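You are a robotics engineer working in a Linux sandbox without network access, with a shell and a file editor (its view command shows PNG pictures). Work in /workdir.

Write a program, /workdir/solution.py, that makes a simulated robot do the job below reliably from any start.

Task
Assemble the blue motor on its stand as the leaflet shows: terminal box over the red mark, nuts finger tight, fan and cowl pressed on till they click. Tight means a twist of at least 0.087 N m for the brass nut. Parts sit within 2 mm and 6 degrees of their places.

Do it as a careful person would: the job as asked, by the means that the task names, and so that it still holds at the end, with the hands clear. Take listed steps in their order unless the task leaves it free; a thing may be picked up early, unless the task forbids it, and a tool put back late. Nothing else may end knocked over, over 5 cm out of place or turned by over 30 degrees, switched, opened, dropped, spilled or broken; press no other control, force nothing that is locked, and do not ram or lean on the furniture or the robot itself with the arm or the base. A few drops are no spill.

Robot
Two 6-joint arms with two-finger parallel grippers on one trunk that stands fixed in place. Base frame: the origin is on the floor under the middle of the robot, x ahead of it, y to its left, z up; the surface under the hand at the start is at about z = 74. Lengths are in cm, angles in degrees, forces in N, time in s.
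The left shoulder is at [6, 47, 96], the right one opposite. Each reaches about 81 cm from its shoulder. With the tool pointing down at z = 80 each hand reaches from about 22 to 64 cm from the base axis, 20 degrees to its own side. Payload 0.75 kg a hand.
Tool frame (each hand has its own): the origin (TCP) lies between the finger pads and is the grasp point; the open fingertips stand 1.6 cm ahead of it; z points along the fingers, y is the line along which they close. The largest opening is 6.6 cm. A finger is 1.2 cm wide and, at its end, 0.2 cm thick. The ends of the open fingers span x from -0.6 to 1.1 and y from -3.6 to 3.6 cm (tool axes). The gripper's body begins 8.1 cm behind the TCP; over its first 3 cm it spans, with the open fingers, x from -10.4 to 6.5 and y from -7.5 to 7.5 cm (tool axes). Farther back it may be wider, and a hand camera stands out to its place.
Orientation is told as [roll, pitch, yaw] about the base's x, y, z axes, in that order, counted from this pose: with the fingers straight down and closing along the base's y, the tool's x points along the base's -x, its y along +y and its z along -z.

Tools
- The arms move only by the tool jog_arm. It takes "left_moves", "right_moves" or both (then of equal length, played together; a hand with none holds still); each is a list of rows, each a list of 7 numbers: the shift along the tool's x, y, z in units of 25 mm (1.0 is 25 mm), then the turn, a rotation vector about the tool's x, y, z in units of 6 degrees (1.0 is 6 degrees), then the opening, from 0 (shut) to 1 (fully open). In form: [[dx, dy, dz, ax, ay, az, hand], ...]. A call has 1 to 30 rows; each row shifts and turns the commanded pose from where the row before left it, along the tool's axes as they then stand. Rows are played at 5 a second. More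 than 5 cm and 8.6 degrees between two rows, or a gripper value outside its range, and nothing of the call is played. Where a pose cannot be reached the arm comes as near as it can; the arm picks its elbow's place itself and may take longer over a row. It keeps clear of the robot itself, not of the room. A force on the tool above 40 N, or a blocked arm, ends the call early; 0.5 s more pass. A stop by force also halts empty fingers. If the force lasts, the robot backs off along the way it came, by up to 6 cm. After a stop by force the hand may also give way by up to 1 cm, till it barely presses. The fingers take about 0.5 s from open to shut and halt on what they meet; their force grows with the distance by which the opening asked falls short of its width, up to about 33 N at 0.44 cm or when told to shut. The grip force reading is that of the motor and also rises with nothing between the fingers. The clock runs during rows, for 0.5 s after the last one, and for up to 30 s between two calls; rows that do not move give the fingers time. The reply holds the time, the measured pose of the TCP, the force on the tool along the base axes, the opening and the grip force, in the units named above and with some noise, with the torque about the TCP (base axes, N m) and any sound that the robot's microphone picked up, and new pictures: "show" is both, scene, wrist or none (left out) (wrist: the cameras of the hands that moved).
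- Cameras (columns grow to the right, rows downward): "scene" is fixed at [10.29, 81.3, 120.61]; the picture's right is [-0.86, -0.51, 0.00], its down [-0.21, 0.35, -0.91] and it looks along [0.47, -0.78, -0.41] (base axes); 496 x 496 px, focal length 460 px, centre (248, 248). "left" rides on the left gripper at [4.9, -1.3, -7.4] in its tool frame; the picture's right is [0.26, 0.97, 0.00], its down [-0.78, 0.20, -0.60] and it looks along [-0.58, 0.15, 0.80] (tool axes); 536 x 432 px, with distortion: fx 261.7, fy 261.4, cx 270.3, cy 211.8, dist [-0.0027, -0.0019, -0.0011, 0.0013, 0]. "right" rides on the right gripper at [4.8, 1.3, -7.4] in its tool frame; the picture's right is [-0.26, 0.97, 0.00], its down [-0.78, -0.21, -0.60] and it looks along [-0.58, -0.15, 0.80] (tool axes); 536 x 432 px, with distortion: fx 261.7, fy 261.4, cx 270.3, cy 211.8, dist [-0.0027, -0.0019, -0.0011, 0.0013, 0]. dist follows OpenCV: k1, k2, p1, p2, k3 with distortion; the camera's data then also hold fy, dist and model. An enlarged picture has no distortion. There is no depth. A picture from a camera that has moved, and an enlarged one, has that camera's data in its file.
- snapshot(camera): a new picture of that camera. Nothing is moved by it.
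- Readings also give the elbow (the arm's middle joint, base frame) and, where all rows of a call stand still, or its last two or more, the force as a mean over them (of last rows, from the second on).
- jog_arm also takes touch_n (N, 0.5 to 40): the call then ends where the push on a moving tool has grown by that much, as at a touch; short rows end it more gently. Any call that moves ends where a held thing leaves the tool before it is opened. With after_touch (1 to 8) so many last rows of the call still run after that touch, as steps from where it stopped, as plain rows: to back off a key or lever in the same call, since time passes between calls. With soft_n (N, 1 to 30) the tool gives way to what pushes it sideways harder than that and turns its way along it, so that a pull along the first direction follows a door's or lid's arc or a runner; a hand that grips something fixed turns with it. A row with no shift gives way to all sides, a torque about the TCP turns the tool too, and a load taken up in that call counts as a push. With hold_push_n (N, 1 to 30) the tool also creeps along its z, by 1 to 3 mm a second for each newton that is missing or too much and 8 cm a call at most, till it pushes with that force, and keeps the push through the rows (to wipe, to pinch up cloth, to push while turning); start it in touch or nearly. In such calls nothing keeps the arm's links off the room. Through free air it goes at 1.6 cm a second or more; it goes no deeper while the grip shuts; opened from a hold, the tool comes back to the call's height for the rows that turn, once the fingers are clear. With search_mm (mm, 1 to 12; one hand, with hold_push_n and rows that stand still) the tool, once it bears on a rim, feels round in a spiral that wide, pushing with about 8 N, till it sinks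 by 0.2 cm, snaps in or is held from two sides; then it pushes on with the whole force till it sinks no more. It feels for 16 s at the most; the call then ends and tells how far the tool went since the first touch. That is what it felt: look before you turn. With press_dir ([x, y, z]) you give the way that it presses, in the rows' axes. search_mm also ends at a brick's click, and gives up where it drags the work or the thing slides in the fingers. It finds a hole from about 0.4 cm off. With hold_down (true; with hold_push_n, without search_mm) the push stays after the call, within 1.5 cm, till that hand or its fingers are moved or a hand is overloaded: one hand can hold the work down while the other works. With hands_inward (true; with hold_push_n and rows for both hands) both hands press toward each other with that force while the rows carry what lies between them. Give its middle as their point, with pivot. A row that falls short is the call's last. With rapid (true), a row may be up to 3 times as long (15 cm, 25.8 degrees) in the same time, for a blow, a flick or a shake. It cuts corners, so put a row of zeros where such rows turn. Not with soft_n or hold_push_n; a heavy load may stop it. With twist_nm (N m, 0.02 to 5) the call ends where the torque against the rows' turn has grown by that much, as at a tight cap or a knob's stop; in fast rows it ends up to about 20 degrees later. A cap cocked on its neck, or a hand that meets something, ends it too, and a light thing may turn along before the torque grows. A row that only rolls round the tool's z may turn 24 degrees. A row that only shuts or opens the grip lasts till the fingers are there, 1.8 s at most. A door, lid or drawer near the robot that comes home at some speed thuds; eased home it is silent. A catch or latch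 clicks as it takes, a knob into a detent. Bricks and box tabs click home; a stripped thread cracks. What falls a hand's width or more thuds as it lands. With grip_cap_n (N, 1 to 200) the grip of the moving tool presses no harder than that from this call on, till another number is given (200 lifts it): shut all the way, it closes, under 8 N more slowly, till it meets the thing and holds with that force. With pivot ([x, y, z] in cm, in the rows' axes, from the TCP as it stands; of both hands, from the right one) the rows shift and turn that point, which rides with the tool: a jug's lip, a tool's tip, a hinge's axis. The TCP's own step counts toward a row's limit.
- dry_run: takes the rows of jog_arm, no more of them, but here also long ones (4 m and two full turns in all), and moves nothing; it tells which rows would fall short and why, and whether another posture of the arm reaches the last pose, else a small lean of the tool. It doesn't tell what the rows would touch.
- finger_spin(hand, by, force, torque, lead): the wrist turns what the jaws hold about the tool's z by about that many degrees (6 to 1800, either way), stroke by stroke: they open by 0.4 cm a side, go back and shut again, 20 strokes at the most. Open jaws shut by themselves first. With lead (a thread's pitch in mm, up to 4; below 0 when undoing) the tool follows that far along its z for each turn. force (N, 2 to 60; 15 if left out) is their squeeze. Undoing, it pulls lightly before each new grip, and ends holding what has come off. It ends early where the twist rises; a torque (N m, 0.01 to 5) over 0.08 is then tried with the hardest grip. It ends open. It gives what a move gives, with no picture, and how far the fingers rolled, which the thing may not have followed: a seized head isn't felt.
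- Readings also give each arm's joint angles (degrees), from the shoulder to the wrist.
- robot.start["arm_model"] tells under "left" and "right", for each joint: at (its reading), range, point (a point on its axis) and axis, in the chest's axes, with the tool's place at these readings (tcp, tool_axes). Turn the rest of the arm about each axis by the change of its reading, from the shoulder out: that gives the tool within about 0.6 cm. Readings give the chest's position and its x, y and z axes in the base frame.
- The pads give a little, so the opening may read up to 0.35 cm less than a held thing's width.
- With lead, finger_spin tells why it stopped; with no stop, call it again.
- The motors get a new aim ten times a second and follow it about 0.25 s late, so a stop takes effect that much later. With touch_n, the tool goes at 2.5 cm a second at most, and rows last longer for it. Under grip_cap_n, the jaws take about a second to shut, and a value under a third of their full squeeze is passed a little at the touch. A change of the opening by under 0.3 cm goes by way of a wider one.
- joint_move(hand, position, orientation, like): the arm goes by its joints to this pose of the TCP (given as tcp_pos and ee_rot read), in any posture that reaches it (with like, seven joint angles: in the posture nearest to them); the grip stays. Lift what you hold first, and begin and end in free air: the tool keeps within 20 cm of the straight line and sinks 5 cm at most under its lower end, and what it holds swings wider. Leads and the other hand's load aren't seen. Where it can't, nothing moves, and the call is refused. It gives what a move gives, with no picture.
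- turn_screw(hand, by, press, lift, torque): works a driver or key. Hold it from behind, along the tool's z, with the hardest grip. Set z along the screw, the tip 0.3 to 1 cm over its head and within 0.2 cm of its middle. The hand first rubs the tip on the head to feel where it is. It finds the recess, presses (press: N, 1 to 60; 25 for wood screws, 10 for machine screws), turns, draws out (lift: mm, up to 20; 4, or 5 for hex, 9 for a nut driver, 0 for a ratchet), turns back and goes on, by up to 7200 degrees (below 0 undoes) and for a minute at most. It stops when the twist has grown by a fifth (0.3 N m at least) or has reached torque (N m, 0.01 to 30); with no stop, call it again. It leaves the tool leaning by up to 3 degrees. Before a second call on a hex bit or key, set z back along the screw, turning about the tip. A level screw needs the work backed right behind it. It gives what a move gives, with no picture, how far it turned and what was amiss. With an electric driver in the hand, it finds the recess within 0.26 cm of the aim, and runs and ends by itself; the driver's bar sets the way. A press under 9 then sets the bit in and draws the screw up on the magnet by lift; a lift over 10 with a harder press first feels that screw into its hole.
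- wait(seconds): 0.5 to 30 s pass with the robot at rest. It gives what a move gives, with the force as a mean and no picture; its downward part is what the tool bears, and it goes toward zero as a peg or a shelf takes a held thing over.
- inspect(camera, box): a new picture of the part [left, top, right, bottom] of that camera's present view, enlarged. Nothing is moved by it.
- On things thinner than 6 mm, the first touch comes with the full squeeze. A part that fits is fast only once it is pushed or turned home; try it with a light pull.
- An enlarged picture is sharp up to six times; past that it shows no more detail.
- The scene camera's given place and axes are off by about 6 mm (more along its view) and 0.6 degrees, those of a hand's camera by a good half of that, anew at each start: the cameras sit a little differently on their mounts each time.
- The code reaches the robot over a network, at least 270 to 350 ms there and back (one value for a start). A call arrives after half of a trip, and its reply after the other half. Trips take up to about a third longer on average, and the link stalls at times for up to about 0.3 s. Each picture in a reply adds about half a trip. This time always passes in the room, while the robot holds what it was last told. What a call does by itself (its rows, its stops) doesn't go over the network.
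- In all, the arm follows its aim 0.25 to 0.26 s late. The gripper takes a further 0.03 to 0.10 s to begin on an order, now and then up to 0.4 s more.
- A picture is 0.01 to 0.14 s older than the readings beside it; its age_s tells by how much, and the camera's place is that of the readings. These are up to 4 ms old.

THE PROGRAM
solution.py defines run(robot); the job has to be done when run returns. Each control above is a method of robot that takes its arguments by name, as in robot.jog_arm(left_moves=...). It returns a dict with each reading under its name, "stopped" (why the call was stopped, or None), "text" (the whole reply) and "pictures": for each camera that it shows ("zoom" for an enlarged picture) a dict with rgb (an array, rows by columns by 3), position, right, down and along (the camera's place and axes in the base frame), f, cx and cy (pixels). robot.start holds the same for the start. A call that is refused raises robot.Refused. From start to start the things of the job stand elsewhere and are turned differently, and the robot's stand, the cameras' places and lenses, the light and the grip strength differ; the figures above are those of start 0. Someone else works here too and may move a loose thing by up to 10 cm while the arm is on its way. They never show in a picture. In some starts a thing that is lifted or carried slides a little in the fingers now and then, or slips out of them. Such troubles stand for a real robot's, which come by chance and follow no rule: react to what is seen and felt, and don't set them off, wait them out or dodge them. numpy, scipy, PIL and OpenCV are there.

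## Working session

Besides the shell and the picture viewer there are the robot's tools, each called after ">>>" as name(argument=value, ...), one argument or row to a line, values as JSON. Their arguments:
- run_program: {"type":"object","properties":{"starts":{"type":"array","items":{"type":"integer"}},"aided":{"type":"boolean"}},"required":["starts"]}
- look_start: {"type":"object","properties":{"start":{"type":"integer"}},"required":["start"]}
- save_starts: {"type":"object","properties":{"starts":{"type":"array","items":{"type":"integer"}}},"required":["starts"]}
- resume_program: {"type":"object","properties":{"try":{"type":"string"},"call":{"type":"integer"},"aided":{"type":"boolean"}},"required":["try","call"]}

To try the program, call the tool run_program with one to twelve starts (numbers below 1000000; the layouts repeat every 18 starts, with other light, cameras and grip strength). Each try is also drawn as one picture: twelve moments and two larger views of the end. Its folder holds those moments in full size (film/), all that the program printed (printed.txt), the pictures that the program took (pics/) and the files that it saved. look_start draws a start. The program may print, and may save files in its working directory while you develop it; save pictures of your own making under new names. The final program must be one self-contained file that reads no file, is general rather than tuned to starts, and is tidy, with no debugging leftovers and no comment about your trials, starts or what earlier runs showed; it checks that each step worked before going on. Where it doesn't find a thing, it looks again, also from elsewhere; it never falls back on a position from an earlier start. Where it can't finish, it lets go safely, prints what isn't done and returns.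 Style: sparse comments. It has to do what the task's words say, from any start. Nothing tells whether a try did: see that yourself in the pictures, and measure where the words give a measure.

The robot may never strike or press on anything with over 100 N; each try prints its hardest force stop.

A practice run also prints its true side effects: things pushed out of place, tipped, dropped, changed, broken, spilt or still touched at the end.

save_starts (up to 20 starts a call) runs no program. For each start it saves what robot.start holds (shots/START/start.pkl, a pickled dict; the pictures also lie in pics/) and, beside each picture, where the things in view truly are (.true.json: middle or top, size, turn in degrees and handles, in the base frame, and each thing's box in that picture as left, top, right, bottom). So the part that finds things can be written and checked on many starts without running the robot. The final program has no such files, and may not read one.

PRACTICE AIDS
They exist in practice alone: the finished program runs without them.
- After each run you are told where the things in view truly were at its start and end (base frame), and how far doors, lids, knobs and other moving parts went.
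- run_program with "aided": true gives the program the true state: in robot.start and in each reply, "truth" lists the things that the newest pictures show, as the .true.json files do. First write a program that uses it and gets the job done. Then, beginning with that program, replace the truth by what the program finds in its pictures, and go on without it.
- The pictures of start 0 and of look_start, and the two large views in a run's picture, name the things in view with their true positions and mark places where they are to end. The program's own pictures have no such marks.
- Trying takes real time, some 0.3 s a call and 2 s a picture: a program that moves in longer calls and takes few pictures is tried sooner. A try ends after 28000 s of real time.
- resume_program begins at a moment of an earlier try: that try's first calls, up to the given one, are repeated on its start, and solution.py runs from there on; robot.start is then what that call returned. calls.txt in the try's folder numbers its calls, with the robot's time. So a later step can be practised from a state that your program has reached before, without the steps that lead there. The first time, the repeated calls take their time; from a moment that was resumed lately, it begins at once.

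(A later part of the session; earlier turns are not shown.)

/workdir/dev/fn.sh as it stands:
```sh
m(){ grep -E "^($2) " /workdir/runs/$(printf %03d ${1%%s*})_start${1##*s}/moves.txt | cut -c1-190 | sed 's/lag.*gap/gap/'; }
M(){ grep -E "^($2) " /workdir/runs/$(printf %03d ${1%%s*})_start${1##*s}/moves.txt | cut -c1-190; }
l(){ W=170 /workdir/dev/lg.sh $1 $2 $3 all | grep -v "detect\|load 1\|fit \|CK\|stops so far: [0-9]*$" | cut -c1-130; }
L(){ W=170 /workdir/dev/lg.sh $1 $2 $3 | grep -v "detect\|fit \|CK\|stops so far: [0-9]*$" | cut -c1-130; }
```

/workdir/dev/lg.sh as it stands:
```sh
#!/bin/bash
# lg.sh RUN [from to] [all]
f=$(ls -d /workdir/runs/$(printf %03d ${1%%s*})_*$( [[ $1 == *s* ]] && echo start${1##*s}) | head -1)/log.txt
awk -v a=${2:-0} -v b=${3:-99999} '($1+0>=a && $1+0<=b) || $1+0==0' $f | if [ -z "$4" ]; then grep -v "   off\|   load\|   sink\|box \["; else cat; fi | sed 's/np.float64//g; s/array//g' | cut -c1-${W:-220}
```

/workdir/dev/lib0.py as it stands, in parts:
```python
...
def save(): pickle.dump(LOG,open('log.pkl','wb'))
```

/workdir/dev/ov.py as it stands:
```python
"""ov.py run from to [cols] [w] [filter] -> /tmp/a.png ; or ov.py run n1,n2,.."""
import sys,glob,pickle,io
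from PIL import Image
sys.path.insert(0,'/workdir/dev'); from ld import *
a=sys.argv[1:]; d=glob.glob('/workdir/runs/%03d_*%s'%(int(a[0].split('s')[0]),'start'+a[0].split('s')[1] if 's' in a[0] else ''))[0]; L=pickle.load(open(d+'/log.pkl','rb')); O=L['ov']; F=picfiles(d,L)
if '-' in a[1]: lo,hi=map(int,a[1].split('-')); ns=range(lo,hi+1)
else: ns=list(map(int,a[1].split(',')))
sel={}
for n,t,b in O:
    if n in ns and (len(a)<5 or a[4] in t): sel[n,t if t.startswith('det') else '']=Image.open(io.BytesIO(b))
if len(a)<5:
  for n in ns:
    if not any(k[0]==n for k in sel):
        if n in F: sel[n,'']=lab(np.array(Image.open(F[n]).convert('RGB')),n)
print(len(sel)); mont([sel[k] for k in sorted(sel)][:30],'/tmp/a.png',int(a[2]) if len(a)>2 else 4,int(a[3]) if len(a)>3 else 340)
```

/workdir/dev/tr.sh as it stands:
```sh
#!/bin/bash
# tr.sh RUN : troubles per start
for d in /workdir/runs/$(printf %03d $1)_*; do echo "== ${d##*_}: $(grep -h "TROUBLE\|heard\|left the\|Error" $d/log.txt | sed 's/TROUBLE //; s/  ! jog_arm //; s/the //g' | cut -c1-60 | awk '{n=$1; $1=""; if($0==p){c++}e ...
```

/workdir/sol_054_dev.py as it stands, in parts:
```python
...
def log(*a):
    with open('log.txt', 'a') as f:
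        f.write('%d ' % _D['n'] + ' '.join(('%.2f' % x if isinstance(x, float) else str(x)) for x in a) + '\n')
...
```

>>> run_program(
  starts=[145,146,148,149,150,151,157,158,160,162,180,198],
)

```text
start 145: the program ran to its end; ended at 2071 s after 1101 calls; force stops 0; side effects: none; picture: runs/055_start145/film.png
truly, at the start (base frame, cm): rotor middle [56.7, 37.6, 76.0], turned -174.0 degrees; spacer ring middle [32.7, 34.1, 75.9], turned -88.0 degrees; ball bearing middle [32.6, 28.1, 75.4], turned -88.0 degrees; ball bearing middle [32.8, 22.1, 75.4], turned -88.0 degrees; stator middle [56.3, -22.5, 77.3], turned -91.0 degrees; end shield middle [40.0, -12.8, 75.1], turned 5.0 degrees; run capacitor middle [32.2, 2.2, 76.6], turned 110.0 degrees; tie rod washer middle [36.5, 35.5, 76.0], turned -88.0 degrees; tie rod washer middle [36.7, 30.7, 76.0], turned -88.0 degrees; tie rod washer middle [36.9, 25.9, 76.0], turned -88.0 degrees; tie rod washer middle [37.1, 21.1, 76.0], turned -88.0 degrees; cooling fan middle [45.1, 35.8, 75.0], turned -70.0 degrees; fan cowl middle [35.9, -28.1, 76.1], turned -7.0 degrees; brass nut middle [28.5, 34.3, 75.5], turned 42.0 degrees; brass nut middle [28.7, 30.4, 75.5], turned -71.0 degrees; brass nut middle [28.9, 25.6, 75.5], turned -54.0 degrees
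truly, at the end (base frame, cm): rotor middle [44.6, 3.0, 81.5], turned 144.0 degrees; spacer ring middle [44.6, 3.0, 78.3], turned -104.0 degrees; ball bearing middle [44.6, 3.0, 78.9], turned -91.0 degrees; ball bearing middle [44.6, 3.0, 84.9], turned -91.0 degrees; stator middle [43.7, 1.6, 81.4], turned -90.0 degrees; end shield middle [44.6, 3.0, 85.4], turned 0.0 degrees; run capacitor middle [44.6, -2.8, 82.2], turned 155.0 degrees; tie rod washer middle [40.9, -0.7, 85.4], turned -114.0 degrees; tie rod washer middle [40.8, 6.6, 85.4], turned -119.0 degrees; tie rod washer middle [48.3, 6.6, 85.4], turned -117.0 degrees; tie rod washer middle [48.3, -0.7, 85.4], turned -38.0 degrees; cooling fan middle [44.6, 3.0, 87.6], turned -102.0 degrees; fan cowl middle [44.6, 3.0, 87.4], turned 36.0 degrees; brass nut middle [40.9, 6.7, 86.0], turned 56.0 degrees; brass nut middle [48.3, -0.7, 86.0], turned 30.0 degrees; brass nut middle [48.3, 6.7, 86.0], turned -38.0 degrees
The motor is assembled.

start 146: the program ran to its end; ended at 1957 s after 1046 calls; force stops 0; side effects: none; picture: runs/055_start146/film.png
truly, at the start (base frame, cm): rotor middle [61.2, 18.3, 80.7], turned 150.0 degrees; spacer ring middle [38.6, 44.7, 75.9], turned -94.0 degrees; ball bearing middle [37.9, 38.7, 75.4], turned -94.0 degrees; ball bearing middle [37.5, 32.8, 75.4], turned -94.0 degrees; stator middle [52.6, -5.6, 77.3], turned -154.0 degrees; end shield middle [34.8, 6.4, 75.1], turned 174.0 degrees; run capacitor middle [32.6, -9.1, 76.6], turned 153.0 degrees; tie rod washer middle [42.5, 45.7, 76.0], turned -94.0 degrees; tie rod washer middle [42.2, 40.9, 76.0], turned -94.0 degrees; tie rod washer middle [41.9, 36.1, 76.0], turned -94.0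 degrees; tie rod washer middle [41.6, 31.3, 76.0], turned -94.0 degrees; cooling fan middle [54.5, 41.7, 75.0], turned -59.0 degrees; fan cowl middle [56.1, -22.9, 76.1], turned -41.0 degrees; brass nut middle [34.5, 46.2, 75.5], turned -94.0 degrees; brass nut middle [34.2, 41.4, 75.5], turned -77.0 degrees; brass nut middle [33.9, 36.6, 75.5], turned -60.0 degrees
truly, at the end (base frame, cm): ball bearing middle [49.6, 13.0, 78.9], turned -115.0 degrees; stator middle [48.8, 11.5, 81.4], turned -90.0 degrees; end shield middle [49.6, 13.0, 85.4], turned 179.0 degrees; run capacitor middle [49.7, 7.2, 82.2], turned -104.0 degrees; tie rod washer middle [45.9, 9.3, 85.4], turned -142.0 degrees; tie rod washer middle [53.3, 9.3, 85.4], turned -112.0 degrees; cooling fan middle [49.6, 13.0, 87.6], turned -107.0 degrees; fan cowl middle [49.6, 13.0, 87.4], turned 10.0 degrees; brass nut middle [53.3, 9.3, 86.0], turned -24.0 degrees; brass nut middle [45.9, 9.3, 86.0], turned -145.0 degrees; brass nut middle [53.3, 16.7, 86.0], turned -67.0 degrees; brass nut middle [45.9, 16.7, 86.0], turned -58.0 degrees; new brush unit middle [36.5, -43.8, 75.6], turned -82.0 degrees; new brush unit middle [36.5, -48.2, 75.6], turned -90.0 degrees; peg board middle [38.0, 38.8, 75.2], turned -93.0 degrees; spares tray middle [36.6, -46.0, 74.4], turned -86.0 degrees
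The motor is assembled.

start 148: the program ran to its end; ended at 1900 s after 991 calls; force stops 0; side effects: none; picture: runs/055_start148/film.png
truly, at the start (base frame, cm): rotor middle [45.7, 30.3, 80.7], turned -137.0 degrees; spacer ring middle [32.2, 43.7, 75.9], turned -78.0 degrees; ball bearing middle [33.0, 37.7, 75.4], turned -78.0 degrees; ball bearing middle [34.2, 31.8, 75.4], turned -78.0 degrees; stator middle [45.7, -6.6, 77.3], turned 56.0 degrees; end shield middle [28.5, 10.2, 75.1], turned -34.0 degrees; run capacitor middle [28.4, -4.9, 76.6], turned 180.0 degrees; tie rod washer middle [35.7, 45.6, 76.0], turned -78.0 degrees; tie rod washer middle [36.7, 40.9, 76.0], turned -78.0 degrees; tie rod washer middle [37.6, 36.2, 76.0], turned -78.0 degrees; tie rod washer middle [38.6, 31.5, 76.0], turned -78.0 degrees; cooling fan middle [51.1, 41.8, 75.0], turned -102.0 degrees; fan cowl middle [54.4, -25.3, 76.1], turned -66.0 degrees; brass nut middle [27.9, 44.0, 75.5], turned -78.0 degrees; brass nut middle [28.8, 39.3, 75.5], turned -61.0 degrees; brass nut middle [29.8, 34.6, 75.5], turned -44.0 degrees
truly, at the end (base frame, cm): rotor middle [44.5, 13.0, 81.5], turned -169.0 degrees; ball bearing middle [44.5, 13.0, 78.9], turned -91.0 degrees; stator middle [43.7, 11.5, 81.4], turned -90.0 degrees; end shield middle [44.6, 13.0, 85.4], turned 0.0 degrees; run capacitor middle [44.5, 7.1, 82.2], turned -12.0 degrees; tie rod washer middle [40.8, 16.7, 85.4], turned -94.0 degrees; fan cowl middle [44.6, 13.0, 87.4], turned -15.0 degrees; brass nut middle [48.3, 16.7, 86.0], turned -115.0 degrees; brass nut middle [40.9, 16.7, 86.0], turned -74.0 degrees; brass nut middle [40.9, 9.3, 86.0], turned -12.0 degrees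; new brush unit middle [31.5, -43.8, 75.6], turned -82.0 degrees; new brush unit middle [31.5, -48.2, 75.6], turned -90.0 degrees; peg board middle [33.1, 37.8, 75.2], turned -78.0 degrees; spares tray middle [31.6, -46.0, 74.4], turned -86.0 degrees; rotor block middle [53.6, 28.0, 76.6], turned -90.0 degrees; motor flange middle [44.6, 13.0, 81.8], turned -90.0 degrees
The motor is assembled.

start 149: the program ran to its end; ended at 2090 s after 1105 calls; force stops 0; side effects: none; picture: runs/055_start149/film.png
truly, at the start (base frame, cm): rotor middle [61.3, 13.1, 80.7], turned 38.0 degrees; spacer ring middle [35.7, 32.0, 75.9], turned -79.0 degrees; ball bearing middle [36.4, 26.0, 75.4], turned -79.0 degrees; ball bearing middle [37.6, 20.1, 75.4], turned -79.0 degrees; stator middle [55.7, -8.8, 77.3], turned -154.0 degrees; end shield middle [55.4, -30.7, 75.1], turned 119.0 degrees; run capacitor middle [29.6, -7.2, 76.6], turned 4.0 degrees; tie rod washer middle [39.1, 33.9, 76.0], turned -79.0 degrees; tie rod washer middle [40.1, 29.2, 76.0], turned -79.0 degrees; tie rod washer middle [41.0, 24.5, 76.0], turned -79.0 degrees; tie rod washer middle [42.0, 19.8, 76.0], turned -79.0 degrees; cooling fan middle [54.1, 41.9, 75.0], turned -91.0 degrees; fan cowl middle [36.4, -22.3, 76.1], turned 93.0 degrees; brass nut middle [31.3, 32.3, 75.5], turned -79.0 degrees; brass nut middle [32.2, 27.6, 75.5], turned -62.0 degrees; brass nut middle [33.2, 22.9, 75.5], turned -45.0 degrees
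truly, at the end (base frame, cm): ball bearing middle [49.5, 8.0, 78.9], turned -95.0 degrees; ball bearing middle [49.5, 8.1, 84.9], turned -92.0 degrees; stator middle [48.7, 6.6, 81.4], turned -90.0 degrees; end shield middle [49.6, 8.1, 85.4], turned 180.0 degrees; run capacitor middle [49.6, 2.3, 82.2], turned 20.0 degrees; tie rod washer middle [45.9, 4.3, 85.4], turned -104.0 degrees; tie rod washer middle [45.8, 11.8, 85.4], turned -98.0 degrees; tie rod washer middle [53.3, 11.7, 85.4], turned -101.0 degrees; tie rod washer middle [53.2, 4.3, 85.4], turned -122.0 degrees; fan cowl middle [49.6, 8.1, 87.4], turned 126.0 degrees; brass nut middle [45.9, 11.7, 86.0], turned -74.0 degrees; brass nut middle [53.3, 4.3, 86.0], turned 18.0 degrees; brass nut middle [53.3, 11.7, 86.0], turned -22.0 degrees; brass nut middle [45.9, 4.3, 86.0], turned 6.0 degrees; new brush unit middle [36.5, -48.8, 75.6], turned -82.0 degrees; new brush unit middle [36.5, -53.2, 75.6], turned -90.0 degrees
The motor is assembled.

start 150: the program ran to its end; ended at 1779 s after 983 calls; force stops 0; side effects: none; picture: runs/055_start150/film.png
truly, at the start (base frame, cm): rotor middle [52.5, 21.7, 80.7], turned 71.0 degrees; spacer ring middle [42.0, 42.7, 75.9], turned -94.0 degrees; ball bearing middle [41.2, 36.7, 75.4], turned -94.0 degrees; ball bearing middle [40.8, 30.7, 75.4], turned -94.0 degrees; stator middle [55.9, -17.2, 77.3], turned 142.0 degrees; end shield middle [36.5, -7.2, 75.1], turned 10.0 degrees; run capacitor middle [31.0, 32.5, 76.6], turned 56.0 degrees; tie rod washer middle [45.9, 43.6, 76.0], turned -94.0 degrees; tie rod washer middle [45.5, 38.8, 76.0], turned -94.0 degrees; tie rod washer middle [45.2, 34.0, 76.0], turned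 -94.0 degrees; tie rod washer middle [44.9, 29.2, 76.0], turned -94.0 degrees; cooling fan middle [54.9, 46.9, 75.0], turned -89.0 degrees; fan cowl middle [33.7, -18.5, 76.1], turned -96.0 degrees; brass nut middle [37.9, 44.1, 75.5], turned -94.0 degrees; brass nut middle [37.6, 39.4, 75.5], turned -77.0 degrees; brass nut middle [37.2, 34.6, 75.5], turned -60.0 degrees
truly, at the end (base frame, cm): rotor middle [49.6, 13.1, 81.5], turned 68.0 degrees; ball bearing middle [49.5, 13.1, 84.9], turned -106.0 degrees; ball bearing middle [49.6, 13.1, 78.9], turned -90.0 degrees; stator middle [48.7, 11.6, 81.4], turned -90.0 degrees; end shield middle [49.5, 13.1, 85.4], turned 90.0 degrees; run capacitor middle [49.6, 7.3, 82.2], turned 52.0 degrees; tie rod washer middle [53.2, 9.4, 85.4], turned -134.0 degrees; tie rod washer middle [45.9, 16.8, 85.4], turned -111.0 degrees; tie rod washer middle [45.9, 9.4, 85.4], turned -116.0 degrees; fan cowl middle [49.5, 13.1, 87.4], turned -66.0 degrees; brass nut middle [53.3, 9.3, 86.0], turned -102.0 degrees; brass nut middle [45.9, 9.3, 86.0], turned -131.0 degrees; brass nut middle [53.3, 16.7, 86.0], turned -53.0 degrees; brass nut middle [45.9, 16.7, 86.0], turned -60.0 degrees; new brush unit middle [36.5, -43.8, 75.6], turned -82.0 degrees; new brush unit middle [36.5, -48.2, 75.6], turned -90.0 degrees
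The motor is assembled.

start 151: the program ran to its end; ended at 2563 s after 1425 calls; force stops 0; side effects: none; picture: runs/055_start151/film.png
truly, at the start (base frame, cm): rotor middle [58.3, 12.1, 80.7], turned 136.0 degrees; spacer ring middle [37.8, 36.2, 75.9], turned -92.0 degrees; ball bearing middle [37.2, 30.2, 75.4], turned -92.0 degrees; ball bearing middle [36.9, 24.2, 75.4], turned -92.0 degrees; stator middle [48.4, -12.2, 77.3], turned -169.0 degrees; end shield middle [33.1, -8.7, 75.1], turned 7.0 degrees; run capacitor middle [31.0, 10.3, 76.6], turned 88.0 degrees; tie rod washer middle [41.7, 37.2, 76.0], turned -92.0 degrees; tie rod washer middle [41.5, 32.4, 76.0], turned -92.0 degrees; tie rod washer middle [41.3, 27.6, 76.0], turned -92.0 degrees; tie rod washer middle [41.1, 22.8, 76.0], turned -92.0 degrees; cooling fan middle [53.4, 37.5, 75.0], turned -94.0 degrees; fan cowl middle [40.7, -28.7, 76.1], turned 179.0 degrees; brass nut middle [33.7, 37.5, 75.5], turned -92.0 degrees; brass nut middle [34.1, 34.1, 75.5], turned -62.0 degrees; brass nut middle [33.3, 27.9, 75.5], turned -58.0 degrees
truly, at the end (base frame, cm): ball bearing middle [49.6, 8.0, 84.9], turned -122.0 degrees; ball bearing middle [49.6, 8.0, 78.9], turned -115.0 degrees; stator middle [48.7, 6.5, 81.4], turned -91.0 degrees; end shield middle [49.6, 8.0, 85.4], turned -1.0 degrees; run capacitor middle [49.5, 2.1, 82.2], turned 88.0 degrees; tie rod washer middle [45.9, 4.4, 85.4], turned -84.0 degrees; tie rod washer middle [53.3, 11.6, 85.4], turned -73.0 degrees; tie rod washer middle [54.9, -4.9, 74.1], turned 67.0 degrees; fan cowl middle [49.6, 8.0, 87.4], turned -132.0 degrees; brass nut middle [45.9, 11.7, 86.0], turned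 -125.0 degrees; brass nut middle [53.3, 4.3, 85.8], turned 119.0 degrees; brass nut middle [45.9, 4.3, 86.0], turned -30.0 degrees; brass nut middle [53.3, 11.7, 86.0], turned 21.0 degrees; new brush unit middle [36.5, -48.8, 75.6], turned -82.0 degrees; new brush unit middle [36.5, -53.2, 75.6], turned -90.0 degrees; spares tray middle [36.6, -51.0, 74.4], turned -86.0 degrees
The motor is assembled.

start 157: the program ran to its end; ended at 2315 s after 1251 calls; force stops 0; side effects: none; picture: runs/055_start157/film.png
truly, at the start (base frame, cm): rotor middle [69.0, 36.4, 80.7], turned 142.0 degrees; spacer ring middle [40.1, 37.7, 75.9], turned -92.0 degrees; ball bearing middle [39.5, 31.7, 75.4], turned -92.0 degrees; ball bearing middle [39.3, 25.7, 75.4], turned -92.0 degrees; stator middle [56.8, -6.3, 77.3], turned -106.0 degrees; end shield middle [41.0, -4.6, 75.1], turned -132.0 degrees; run capacitor middle [42.1, 16.7, 76.6], turned -143.0 degrees; tie rod washer middle [43.9, 38.7, 76.0], turned -92.0 degrees; tie rod washer middle [43.8, 33.9, 76.0], turned -92.0 degrees; tie rod washer middle [43.6, 29.1, 76.0], turned -92.0 degrees; tie rod washer middle [43.4, 24.4, 76.0], turned -92.0 degrees; cooling fan middle [65.3, 45.9, 75.0], turned -67.0 degrees; fan cowl middle [44.0, -22.9, 76.1], turned -26.0 degrees; brass nut middle [35.6, 37.5, 75.5], turned 104.0 degrees; brass nut middle [35.8, 34.2, 75.5], turned -75.0 degrees; brass nut middle [35.6, 29.4, 75.5], turned -58.0 degrees
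truly, at the end (base frame, cm): ball bearing middle [54.7, 13.0, 78.9], turned -60.0 degrees; ball bearing middle [54.7, 13.1, 84.9], turned -91.0 degrees; stator middle [53.8, 11.5, 81.4], turned -91.0 degrees; end shield middle [54.6, 13.0, 85.4], turned -90.0 degrees; run capacitor middle [54.6, 7.2, 82.2], turned -143.0 degrees; tie rod washer middle [60.9, 11.5, 77.5], turned -92.0 degrees; tie rod washer middle [50.9, 9.3, 85.4], turned -113.0 degrees; tie rod washer middle [50.9, 16.7, 85.4], turned -112.0 degrees; cooling fan middle [54.6, 13.0, 87.6], turned -98.0 degrees; fan cowl middle [54.6, 13.0, 87.4], turned 28.0 degrees; brass nut middle [50.9, 16.7, 86.0], turned 119.0 degrees; brass nut middle [58.3, 9.3, 85.8], turned 130.0 degrees; brass nut middle [58.3, 16.7, 86.0], turned -17.0 degrees; brass nut middle [50.9, 9.3, 86.0], turned -56.0 degrees; new brush unit middle [41.5, -43.8, 75.6], turned -82.0 degrees; new brush unit middle [41.5, -48.2, 75.6], turned -90.0 degrees
Not surely in place: washer.

start 158: the program ran to its end; ended at 2017 s after 1087 calls; force stops 0; side effects: none; picture: runs/055_start158/film.png
truly, at the start (base frame, cm): rotor middle [45.0, 6.0, 80.7], turned 24.0 degrees; spacer ring middle [33.1, 22.4, 75.9], turned -86.0 degrees; ball bearing middle [33.1, 16.4, 75.4], turned -86.0 degrees; ball bearing middle [33.8, 7.6, 75.4], turned 83.0 degrees; stator middle [54.6, -24.5, 77.3], turned 173.0 degrees; end shield middle [33.9, -22.0, 75.1], turned -71.0 degrees; run capacitor middle [57.1, -8.7, 76.6], turned 97.0 degrees; tie rod washer middle [36.8, 23.9, 76.0], turned -86.0 degrees; tie rod washer middle [37.1, 19.1, 76.0], turned -86.0 degrees; tie rod washer middle [37.4, 14.3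, 76.0], turned -86.0 degrees; tie rod washer middle [37.8, 9.5, 76.0], turned -86.0 degrees; cooling fan middle [55.3, 22.8, 75.0], turned -123.0 degrees; fan cowl middle [44.1, -40.6, 76.1], turned -140.0 degrees; brass nut middle [28.8, 23.3, 75.5], turned -86.0 degrees; brass nut middle [28.4, 19.7, 75.5], turned -106.0 degrees; brass nut middle [28.8, 12.3, 75.5], turned 113.0 degrees
truly, at the end (base frame, cm): rotor middle [44.6, -7.0, 81.5], turned 14.0 degrees; spacer ring middle [44.6, -7.0, 78.3], turned -179.0 degrees; ball bearing middle [44.6, -7.0, 84.9], turned -97.0 degrees; ball bearing middle [44.6, -7.0, 78.9], turned 61.0 degrees; stator middle [43.7, -8.4, 81.4], turned -91.0 degrees; end shield middle [44.6, -7.0, 85.4], turned -90.0 degrees; run capacitor middle [44.4, -12.8, 82.2], turned 85.0 degrees; tie rod washer middle [40.9, -3.2, 85.4], turned -133.0 degrees; tie rod washer middle [40.8, -10.6, 85.4], turned -25.0 degrees; tie rod washer middle [48.3, -3.4, 85.4], turned -148.0 degrees; tie rod washer middle [48.3, -10.7, 85.4], turned -159.0 degrees; fan cowl middle [44.6, -7.0, 87.4], turned -109.0 degrees; brass nut middle [48.3, -10.7, 86.0], turned -104.0 degrees; brass nut middle [40.9, -3.3, 86.0], turned 1.0 degrees; brass nut middle [48.3, -3.3, 86.0], turned 98.0 degrees; brass nut middle [40.9, -10.7, 86.0], turned -40.0 degrees
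The motor is assembled.

start 160: the program ran to its end; ended at 2046 s after 1137 calls; force stops 0; side effects: none; picture: runs/055_start160/film.png
truly, at the start (base frame, cm): rotor middle [59.6, 27.1, 81.4], turned -93.0 degrees; spacer ring middle [38.3, 35.2, 75.9], turned -69.0 degrees; ball bearing middle [40.1, 29.5, 75.4], turned -69.0 degrees; ball bearing middle [42.3, 23.9, 75.4], turned -69.0 degrees; stator middle [55.7, -12.1, 77.3], turned -168.0 degrees; end shield middle [38.7, -5.4, 75.1], turned -122.0 degrees; run capacitor middle [35.4, 10.1, 76.6], turned 170.0 degrees; tie rod washer middle [41.4, 37.7, 76.0], turned -69.0 degrees; tie rod washer middle [43.2, 33.2, 76.0], turned -69.0 degrees; tie rod washer middle [44.9, 28.7, 76.0], turned -69.0 degrees; tie rod washer middle [46.7, 24.3, 76.0], turned -69.0 degrees; cooling fan middle [57.8, 40.5, 75.0], turned -96.0 degrees; fan cowl middle [37.4, -18.7, 76.1], turned 88.0 degrees; brass nut middle [34.0, 34.8, 75.5], turned -69.0 degrees; brass nut middle [35.7, 30.3, 75.5], turned -52.0 degrees; brass nut middle [37.5, 25.8, 75.5], turned -35.0 degrees
truly, at the end (base frame, cm): ball bearing middle [49.6, 7.9, 84.9], turned -91.0 degrees; ball bearing middle [49.6, 7.9, 78.9], turned -90.0 degrees; stator middle [48.7, 6.5, 81.4], turned -91.0 degrees; end shield middle [49.6, 8.0, 85.4], turned -91.0 degrees; run capacitor middle [49.5, 2.2, 82.2], turned 170.0 degrees; tie rod washer middle [45.9, 4.3, 85.4], turned -114.0 degrees; tie rod washer middle [56.2, 4.9, 78.0], turned -62.0 degrees; tie rod washer middle [45.9, 11.7, 85.4], turned -81.0 degrees; fan cowl middle [49.6, 8.0, 87.4], turned 120.0 degrees; brass nut middle [53.3, 4.3, 85.8], turned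 112.0 degrees; brass nut middle [45.9, 4.3, 86.0], turned -69.0 degrees; brass nut middle [45.9, 11.7, 86.0], turned -75.0 degrees; brass nut middle [53.3, 11.7, 86.0], turned 23.0 degrees; new brush unit middle [36.5, -48.8, 75.6], turned -82.0 degrees; new brush unit middle [36.5, -53.2, 75.6], turned -90.0 degrees; spares tray middle [36.6, -51.0, 74.4], turned -86.0 degrees
The motor is assembled.

start 162: the program ran to its end; ended at 517 s after 275 calls; force stops 0; side effects: none; picture: runs/055_start162/film.png
truly, at the start (base frame, cm): rotor middle [72.8, 35.4, 76.0], turned 0.0 degrees; spacer ring middle [52.2, 39.9, 75.9], turned -94.0 degrees; ball bearing middle [51.4, 33.9, 75.4], turned -94.0 degrees; ball bearing middle [50.9, 27.9, 75.4], turned -94.0 degrees; stator middle [64.6, -4.9, 77.3], turned 96.0 degrees; end shield middle [61.3, -21.4, 75.1], turned -104.0 degrees; run capacitor middle [48.5, 17.4, 76.6], turned 70.0 degrees; tie rod washer middle [56.1, 40.8, 76.0], turned -94.0 degrees; tie rod washer middle [55.7, 36.0, 76.0], turned -94.0 degrees; tie rod washer middle [55.4, 31.2, 76.0], turned -94.0 degrees; cooling fan middle [74.3, 40.4, 75.0], turned -65.0 degrees; fan cowl middle [48.4, -18.2, 76.1], turned -112.0 degrees; brass nut middle [48.2, 39.7, 75.5], turned -107.0 degrees; brass nut middle [46.3, 25.4, 75.5], turned 108.0 degrees; brass nut middle [47.1, 33.3, 75.5], turned 111.0 degrees; brass nut middle [46.9, 29.9, 75.5], turned -94.0 degrees
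truly, at the end (base frame, cm): rotor middle [80.8, 21.0, 76.0], turned 24.0 degrees; ball bearing middle [51.4, 33.9, 75.4], turned -94.0 degrees; ball bearing middle [59.5, 7.9, 78.9], turned -150.0 degrees; stator middle [64.6, -4.9, 77.3], turned 96.0 degrees; end shield middle [61.3, -21.4, 75.1], turned -104.0 degrees; run capacitor middle [48.5, 17.4, 76.6], turned 70.0 degrees; tie rod washer middle [55.4, 31.2, 76.0], turned -94.0 degrees; tie rod washer middle [55.0, 26.4, 76.0], turned -94.0 degrees; cooling fan middle [74.3, 40.4, 75.0], turned -65.0 degrees; fan cowl middle [48.4, -18.2, 76.1], turned -112.0 degrees; brass nut middle [46.3, 25.4, 75.5], turned 108.0 degrees; new brush unit middle [46.5, -48.8, 75.6], turned -82.0 degrees; new brush unit middle [46.5, -53.2, 75.6], turned -90.0 degrees; spares tray middle [46.6, -51.0, 74.4], turned -86.0 degrees; peg board middle [51.6, 33.9, 75.2], turned -94.0 degrees
Stopped: there is no room for the rotor. Not done: rotor, stator, bearing, end shield, washer, washer, washer, washer, nut, nut, nut, nut, fan, cowl, capacitor

start 180: the program ran to its end; ended at 624 s after 316 calls; force stops 14, the hardest at 40 N; side effects: none; picture: runs/055_start180/film.png
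truly, at the start (base frame, cm): rotor middle [72.8, 35.4, 76.0], turned 0.0 degrees; spacer ring middle [52.2, 39.9, 75.9], turned -94.0 degrees; ball bearing middle [51.4, 33.9, 75.4], turned -94.0 degrees; ball bearing middle [50.9, 27.9, 75.4], turned -94.0 degrees; stator middle [64.6, -4.9, 77.3], turned 96.0 degrees; end shield middle [61.3, -21.4, 75.1], turned -104.0 degrees; run capacitor middle [48.5, 17.4, 76.6], turned 70.0 degrees; tie rod washer middle [56.1, 40.8, 76.0], turned -94.0 degrees; tie rod washer middle [55.7, 36.0, 76.0], turned -94.0 degrees; tie rod washer middle [55.4, 31.2, 76.0], turned -94.0 degrees; tie rod washer middle [55.0, 26.4, 76.0], turned -94.0 degrees; cooling fan middle [74.3, 40.4, 75.0], turned -65.0 degrees; fan cowl middle [48.4, -18.2, 76.1], turned -112.0 degrees; brass nut middle [48.2, 39.7, 75.5], turned -107.0 degrees; brass nut middle [46.3, 25.4, 75.5], turned 108.0 degrees; brass nut middle [47.1, 33.3, 75.5], turned 111.0 degrees
truly, at the end (base frame, cm): rotor middle [59.9, 7.3, 81.2], turned -83.0 degrees; spacer ring middle [59.6, 7.9, 78.3], turned -154.0 degrees; ball bearing middle [51.4, 33.9, 75.4], turned -94.0 degrees; ball bearing middle [56.6, 9.6, 78.9], turned -128.0 degrees; stator middle [64.6, -4.9, 77.3], turned 96.0 degrees; end shield middle [61.3, -21.4, 75.1], turned -104.0 degrees; run capacitor middle [48.5, 17.4, 76.6], turned 70.0 degrees; tie rod washer middle [56.1, 40.8, 76.0], turned -94.0 degrees; tie rod washer middle [55.7, 36.0, 76.0], turned -94.0 degrees; tie rod washer middle [55.4, 31.2, 76.0], turned -94.0 degrees; tie rod washer middle [55.0, 26.4, 76.0], turned -94.0 degrees; cooling fan middle [74.5, 40.4, 75.0], turned -65.0 degrees; fan cowl middle [48.4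, -18.2, 76.1], turned -112.0 degrees; brass nut middle [48.2, 39.7, 75.5], turned -107.0 degrees; brass nut middle [46.3, 25.4, 75.5], turned 108.0 degrees; brass nut middle [47.1, 33.3, 75.5], turned 111.0 degrees
Stopped: there is no room for the rotor. Not done: rotor, stator, bearing, end shield, washer, washer, washer, washer, nut, nut, nut, nut, fan, cowl, capacitor

start 198: the program ran to its end; ended at 2610 s after 1443 calls; force stops 0; side effects: none; picture: runs/055_start198/film.png
truly, at the start (base frame, cm): rotor middle [72.8, 35.4, 76.0], turned 0.0 degrees; spacer ring middle [52.2, 39.9, 75.9], turned -94.0 degrees; ball bearing middle [51.4, 33.9, 75.4], turned -94.0 degrees; ball bearing middle [50.9, 27.9, 75.4], turned -94.0 degrees; stator middle [64.6, -4.9, 77.3], turned 96.0 degrees; end shield middle [61.3, -21.4, 75.1], turned -104.0 degrees; run capacitor middle [48.5, 17.4, 76.6], turned 70.0 degrees; tie rod washer middle [56.1, 40.8, 76.0], turned -94.0 degrees; tie rod washer middle [55.7, 36.0, 76.0], turned -94.0 degrees; tie rod washer middle [55.4, 31.2, 76.0], turned -94.0 degrees; tie rod washer middle [55.0, 26.4, 76.0], turned -94.0 degrees; cooling fan middle [74.3, 40.4, 75.0], turned -65.0 degrees; fan cowl middle [48.4, -18.2, 76.1], turned -112.0 degrees; brass nut middle [48.2, 39.7, 75.5], turned -107.0 degrees; brass nut middle [46.3, 25.4, 75.5], turned 108.0 degrees; brass nut middle [47.1, 33.3, 75.5], turned 111.0 degrees
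truly, at the end (base frame, cm): rotor middle [59.5, 8.0, 81.5], turned 33.0 degrees; ball bearing middle [59.6, 8.0, 78.9], turned -141.0 degrees; stator middle [58.7, 6.5, 81.4], turned -90.0 degrees; end shield middle [59.5, 8.0, 85.4], turned -91.0 degrees; run capacitor middle [59.5, 2.1, 82.2], turned 78.0 degrees; tie rod washer middle [55.8, 4.3, 85.4], turned -156.0 degrees; tie rod washer middle [63.2, 4.3, 85.4], turned 136.0 degrees; cooling fan middle [59.5, 8.0, 87.6], turned -94.0 degrees; fan cowl middle [59.5, 8.0, 87.4], turned -82.0 degrees; brass nut middle [55.9, 4.3, 86.0], turned 85.0 degrees; brass nut middle [63.3, 4.3, 86.0], turned -171.0 degrees; new brush unit middle [46.5, -48.8, 75.6], turned -82.0 degrees; new brush unit middle [46.5, -53.2, 75.6], turned -90.0 degrees; spares tray middle [46.6, -51.0, 74.4], turned -86.0 degrees; peg board middle [51.5, 34.0, 75.2], turned -94.0 degrees
The motor is assembled.
```

```bash
cd /workdir; W=330 dev/tr.sh 55; cat > dev/t74.py <<'E'
import glob,re,sys
for d in sorted(glob.glob('/workdir/runs/%03d_*'%int(sys.argv[1]))):
    out=[];th=None
    for l in open(d+'/log.txt'):
        if m:=re.match(r'\d+ plan washer \S+ (\w)\w+ (\d+)',l): pl=m[1]+m[2]
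        if m:=re.match(r'(\d+)    thread \[(.*?)\] (\S+)',l): th=m
        if (m:=re.match(r'(\d+) SITS washer (\S+) (\S+)',l)):
            if th: out.append('| %s %s(%s t%.0f)'%(pl,th[1],' '.join('%d'%(100*float(x)) for x in th[2].split()),float(th[3]))+' @'+m[1]); th=None
            if m[2]=='0' or float(m[3])>.66: out.append(m[3][1:]+('' if m[2]=='0' else 'h'+m[2]))
    if out: print(d[-3:],*out)
E
python dev/t74.py 55
```

```text
== start145:  | 1003 heard: snap(x2)
== start146:  | 953 heard: snap(x2)
== start148:  | 324 stopped in row 9 (right hand): held thing left tool; com | 325 end shield has slipped | 358 end shield is no longer where it was | 370 stopped in row 7 (left hand): held thing left tool; comm | 371 end shield has slipped | 895 heard: snap(x2)
== start149:  | 502 fingers missed nut | 851 nut is no longer where it was | 1008 heard: snap(x2)
== start150:  | 856 heard: snap(x2)
== start151:  | 932 nut does not go on(x2) | 1337 heard: snap(x2)
== start157:  | 1159 heard: snap(x2)
== start158:  | 340 washer is no longer where it was(x2) | 364 washer sits badly in fingers(x2) | 393 stopped in row 4 (right hand): held thing left tool; com | 394 washer has slipped | 1012 heard: snap(x2)
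== start160:  | 1047 heard: snap(x2)
== start162:  | 264 rotor does not go on | 264 there is no room for rotor(x9)
== start180:  | 148 left arm does not get there | 256 rotor does not go on | 258 left arm does not get there(x5) | 303 rotor sits badly in fingers | 303 there is no room for rotor(x2)
== start198:  | 194 rotor has been moved | 1326 heard: snap(x2)
145 | l4 342(-1 5 76 t2) @345 .75 | l20 381(2 2 53 t1) @384 .82 | l0 427(2 -1 72 t1) @430 .83 | l8 522(6 -1 60 t1) @525 .72
146 | l0 354(-3 3 64 t1) @357 .89 | l12 387(1 1 63 t3) @390 .89 | l0 417(4 2 75 t1) @420 .79 | l0 462(5 -3 65 t0) @465 .87
148 | l0 435(6 -4 64 t1) @438 .80 | l0 469(0 -7 75 t0) @472 .79 | l0 504(-5 5 65 t0) @507 .80 | l0 540(-2 11 53 t1) @543 .77
149 | l8 354(4 2 62 t0) @357 .82 | l20 387(8 1 63 t0) @390 .73 | l0 442(1 3 76 t0) @445 .75 | l4 487(-1 -3 47 t1) @490 .83
150 | l0 365(-1 1 55 t2) @368 .92 | l12 395(2 3 63 t0) @398 .90 | l0 426(0 1 75 t1) @429 .84 | l0 457(-4 7 56 t1) @460 .83
151 | l4 395(-2 3 59 t1) @398 .88 | l16 427(-4 5 61 t1) @430 .68 | l0 456(-2 -1 70 t0) @459 .83 | l4 494(1 5 67 t2) @497 .81
157 | l8 365(-1 6 65 t1) @368 .57 .70h0.35 | l20 395(-2 6 69 t1) @398 .56 .53 .47 .49 .50 .54 | l0 486(-5 1 67 t0) @489 .83 | l4 528(-3 2 70 t2) @531 .93
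158 | r30 323(11 0 64 t1) @326 .50 .38 .74h0.20 | r0 432(1 -5 66 t2) @435 .82 | l12 494(-1 -3 59 t3) @497 .55 .71 | r0 535(2 2 72 t1) @538 .84
160 | l8 367(4 1 66 t0) @370 .82 | l20 396(-3 6 68 t2) @399 .50 .54 .48 .62 .51 .54 .72h0.20 | l0 469(4 -5 65 t1) @472 .85 | l4 505(-3 7 56 t14) @508 .90
198 | l30 430(-1 1 57 t2) @433 .85 | l40 459(2 -1 56 t1) @462 .82 | l12 496(1 -1 65 t1) @499 .77 | l25 535(-1 -1 64 t3) @538 .85
```

```bash
cd /workdir; python dev/ov.py 55s151 427,430 2 330; cp /tmp/a.png /tmp/1.png; python dev/ov.py 55s157 395,398 2 330;  cp /tmp/a.png /tmp/2.png; python dev/ov.py 55s160 396,399 2 330; cp /tmp/a.png /tmp/3.png;  python dev/ov.py 55s149 387,390 2 330; cp /tmp/a.png /tmp/4.png; python - <<'E'
from PIL import Image
ims=[Image.open(f'/tmp/{i}.png') for i in (1,2,3,4)]
w=660;h=max(i.size[1] for i in ims)
o=Image.new('RGB',(2*w,2*h))
for k,i in enumerate(ims): o.paste(i,(k%2*w,k//2*h))
o.save('/tmp/a.png')
E
. dev/fn.sh; M 55s151 "42[4-9]" | cut -c1-150;  M 55s157 "39[2-7]" | cut -c1-150; M 55s160 "39[3-8]" | cut -c1-150
```

```text
2
2
2
2
424 l rows 3 tcp [52.86  4.1  87.96] lag [-0.13 -0.88 -0.75  0.01  0.15 -0.02] q [43. 59. 29. -3. 77. -1.] gap 1.24 F [ 6. -4.  2.] M [0.14 0.15 0.02]
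426 l rows 3 tcp [52.79  4.13 87.45] lag [-0.11 -1.03 -1.16 -0.01  0.42  0.08] q [43. 59. 30. -3. 76. -1.] gap 1.24 F [ 8. -7.  1.] M [0.11 0.14 0.01]
428 l rows 1 tcp [52.73  4.15 87.32] lag [-0.12 -0.96 -1.5  -0.1   0.54  0.  ] q [43. 59. 30. -2. 76. -1.] gap 1.92 F [ 1. -1. -1.] M [-0.04 -0.15 -0.
429 l rows 7 tcp [52.75  3.97 90.19] lag [ 0.08 -2.69  0.32 -0.15 -0.55  0.11] q [43. 58. 27. -2. 79. -1.] gap 1.92 F [ 14. -12.   1.] M [ 0.14  0.13 
394 l rows 3 tcp [58.08  9.64 87.59] lag [-0.17 -1.48  0.5   0.01 -0.88  0.19] q [37. 53. 43. -3. 64.  6.] gap 1.22 F [ 6. -3.  2.] M [0.06 0.19 0.02]
396 l rows 1 tcp [58.07  9.72 87.59] lag [-0.16 -1.42  0.45  0.14 -1.03  0.05] q [37. 53. 43. -3. 64.  6.] gap 1.94 F [-6.  5. -1.] M [-0.03  0.07  0.
397 l rows 7 tcp [58.1   9.71 89.98] lag [ 0.09 -2.67 -0.34 -0.12 -0.33  0.06] q [37. 52. 39. -3. 68.  6.] gap 1.94 F [ 0. -1. -5.] M [-0.08 -0.21  0.
393 l rows 3 tcp [53.82  4.51 87.81] lag [-0.   -0.69 -0.21 -0.23 -0.17  0.27] q [44. 54. 41. -7. 66. -4.] gap 1.28 F [ 2. -1.  2.] M [0.14 0.1  0.02]
395 l rows 3 tcp [53.76  4.56 87.45] lag [ 0.02 -0.63 -0.67 -0.24  0.12  0.35] q [44. 54. 42. -7. 66. -4.] gap 1.28 F [ 3. -4.  2.] M [0.14 0.1  0.02]
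397 l rows 1 tcp [53.75  4.69 87.4 ] lag [-0.01 -0.66 -0.67  0.14 -0.16 -0.15] q [44. 54. 42. -7. 66. -4.] gap 1.99 F [-5.  5.  0.] M [-0.12 -0.09 -0.
398 l rows 7 tcp [53.82  4.66 90.42] lag [ 0.05 -2.26 -0.07  0.04 -0.58 -0.  ] q [45. 53. 37. -7. 71. -3.] gap 1.99 F [-1.  1. -3.] M [-0.1  -0.13 -0.
```

View /tmp/a.png

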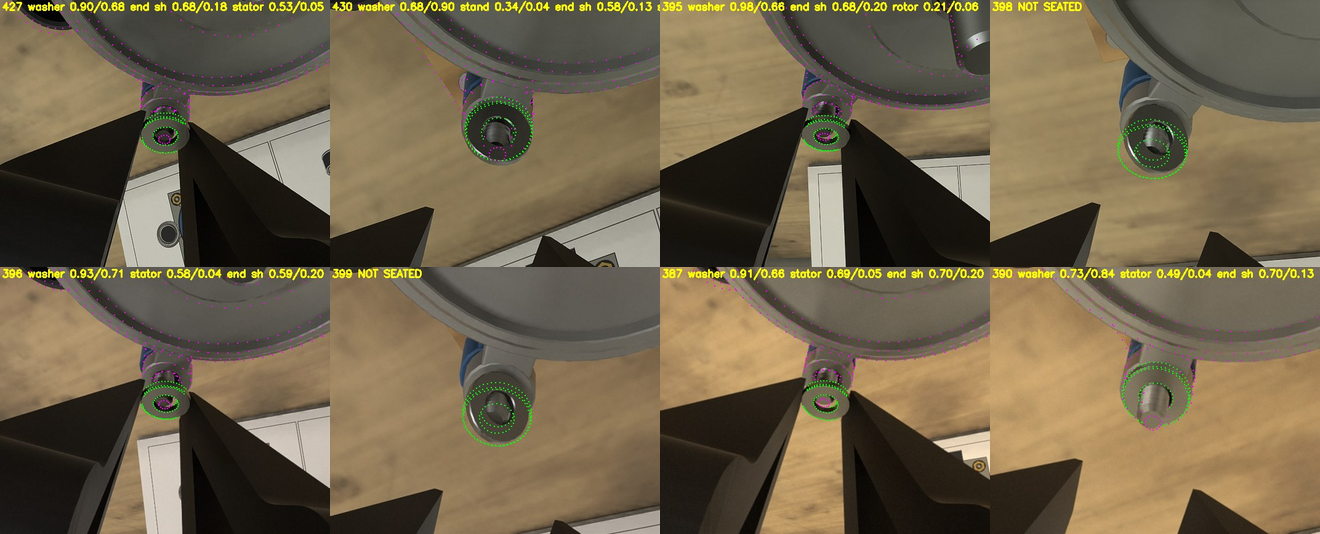

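```bash
cd /workdir; grep -o '"name": "tie rod washer"[^}]*' shots/0/pics/000_left.true.json | head -2; python - <<'E'
import json,glob
for f in glob.glob('shots/[0-5]/pics/*left.true.json'):
    d=json.load(open(f)); d=d if isinstance(d,list) else d['things']
    print([ (t['size'],t.get('foot_top_z')) for t in d if 'washer' in t['name']][:2],end=' ')
E
echo; grep -ln "labels" dev/*.py; for d in runs/0[34]*; do if grep -q "thread" $d/log.txt 2>/dev/null; then python - $d <<'E'
import pickle,sys
L=pickle.load(open(sys.argv[1]+'/log.pkl','rb'))
if any(v.get('truth') for v in L['views']): print(sys.argv[1])
E
fi; done; sed -n 1,148p src/c_vision.py | grep -n "def \|^class" 
```

```text
"name": "tie rod washer", "centre": [56.1, 40.8, 76.0], "size": [1.4, 1.4, 0.2], "yaw": -94.0, "tilt": 0, "foot_top_z": [75.9, 76.1], "box": [302, 216, 310, 223]
"name": "tie rod washer", "centre": [55.7, 36.0, 76.0], "size": [1.4, 1.4, 0.2], "yaw": -94.0, "tilt": 0, "foot_top_z": [75.9, 76.1], "box": [275, 208, 284, 216]
[([1.4, 1.4, 0.2], [75.9, 76.1]), ([1.4, 1.4, 0.2], [75.9, 76.1])] [([1.4, 1.4, 0.2], [75.9, 76.1]), ([1.4, 1.4, 0.2], [75.9, 76.1])] [([1.4, 1.4, 0.2], [75.9, 76.1]), ([1.4, 1.4, 0.2], [75.9, 76.1])] [([1.4, 1.4, 0.2], [75.9, 76.1]), ([1.4, 1.4, 0.2], [75.9, 76.1])] [([1.4, 1.4, 0.2], [75.9, 76.1]), ([1.4, 1.4, 0.2], [75.9, 76.1])] [([1.4, 1.4, 0.2], [75.9, 76.1]), ([1.4, 1.4, 0.2], [75.9, 76.1])] 
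dev/eng.py
dev/t38.py
runs/038_start4
runs/039_start4
runs/040_start4
runs/041_start4
runs/044_start4
runs/045_start4
5:class View:
8:    def __init__(self, picture):
29:    def lens(self):
32:    def pixels(self, local):
35:    def project(self, points):
38:    def shows(self, uv, margin=3):
43:    def normals(self, local, tangents):
47:    def edges_across(self, uv, normals, reach):
61:    def field(self, blur):
70:    def colour(self, name):
86:    def edges_of(self, shape, M, blockers=()):
96:    def tint(self, shape, M, shifts=np.zeros((1, 3)), unseen=0.6):
110:    def likeness(self, rows, M, shifts, blur):
119:    def candidates(self, shape, rests, centre, radius, step, count):
```

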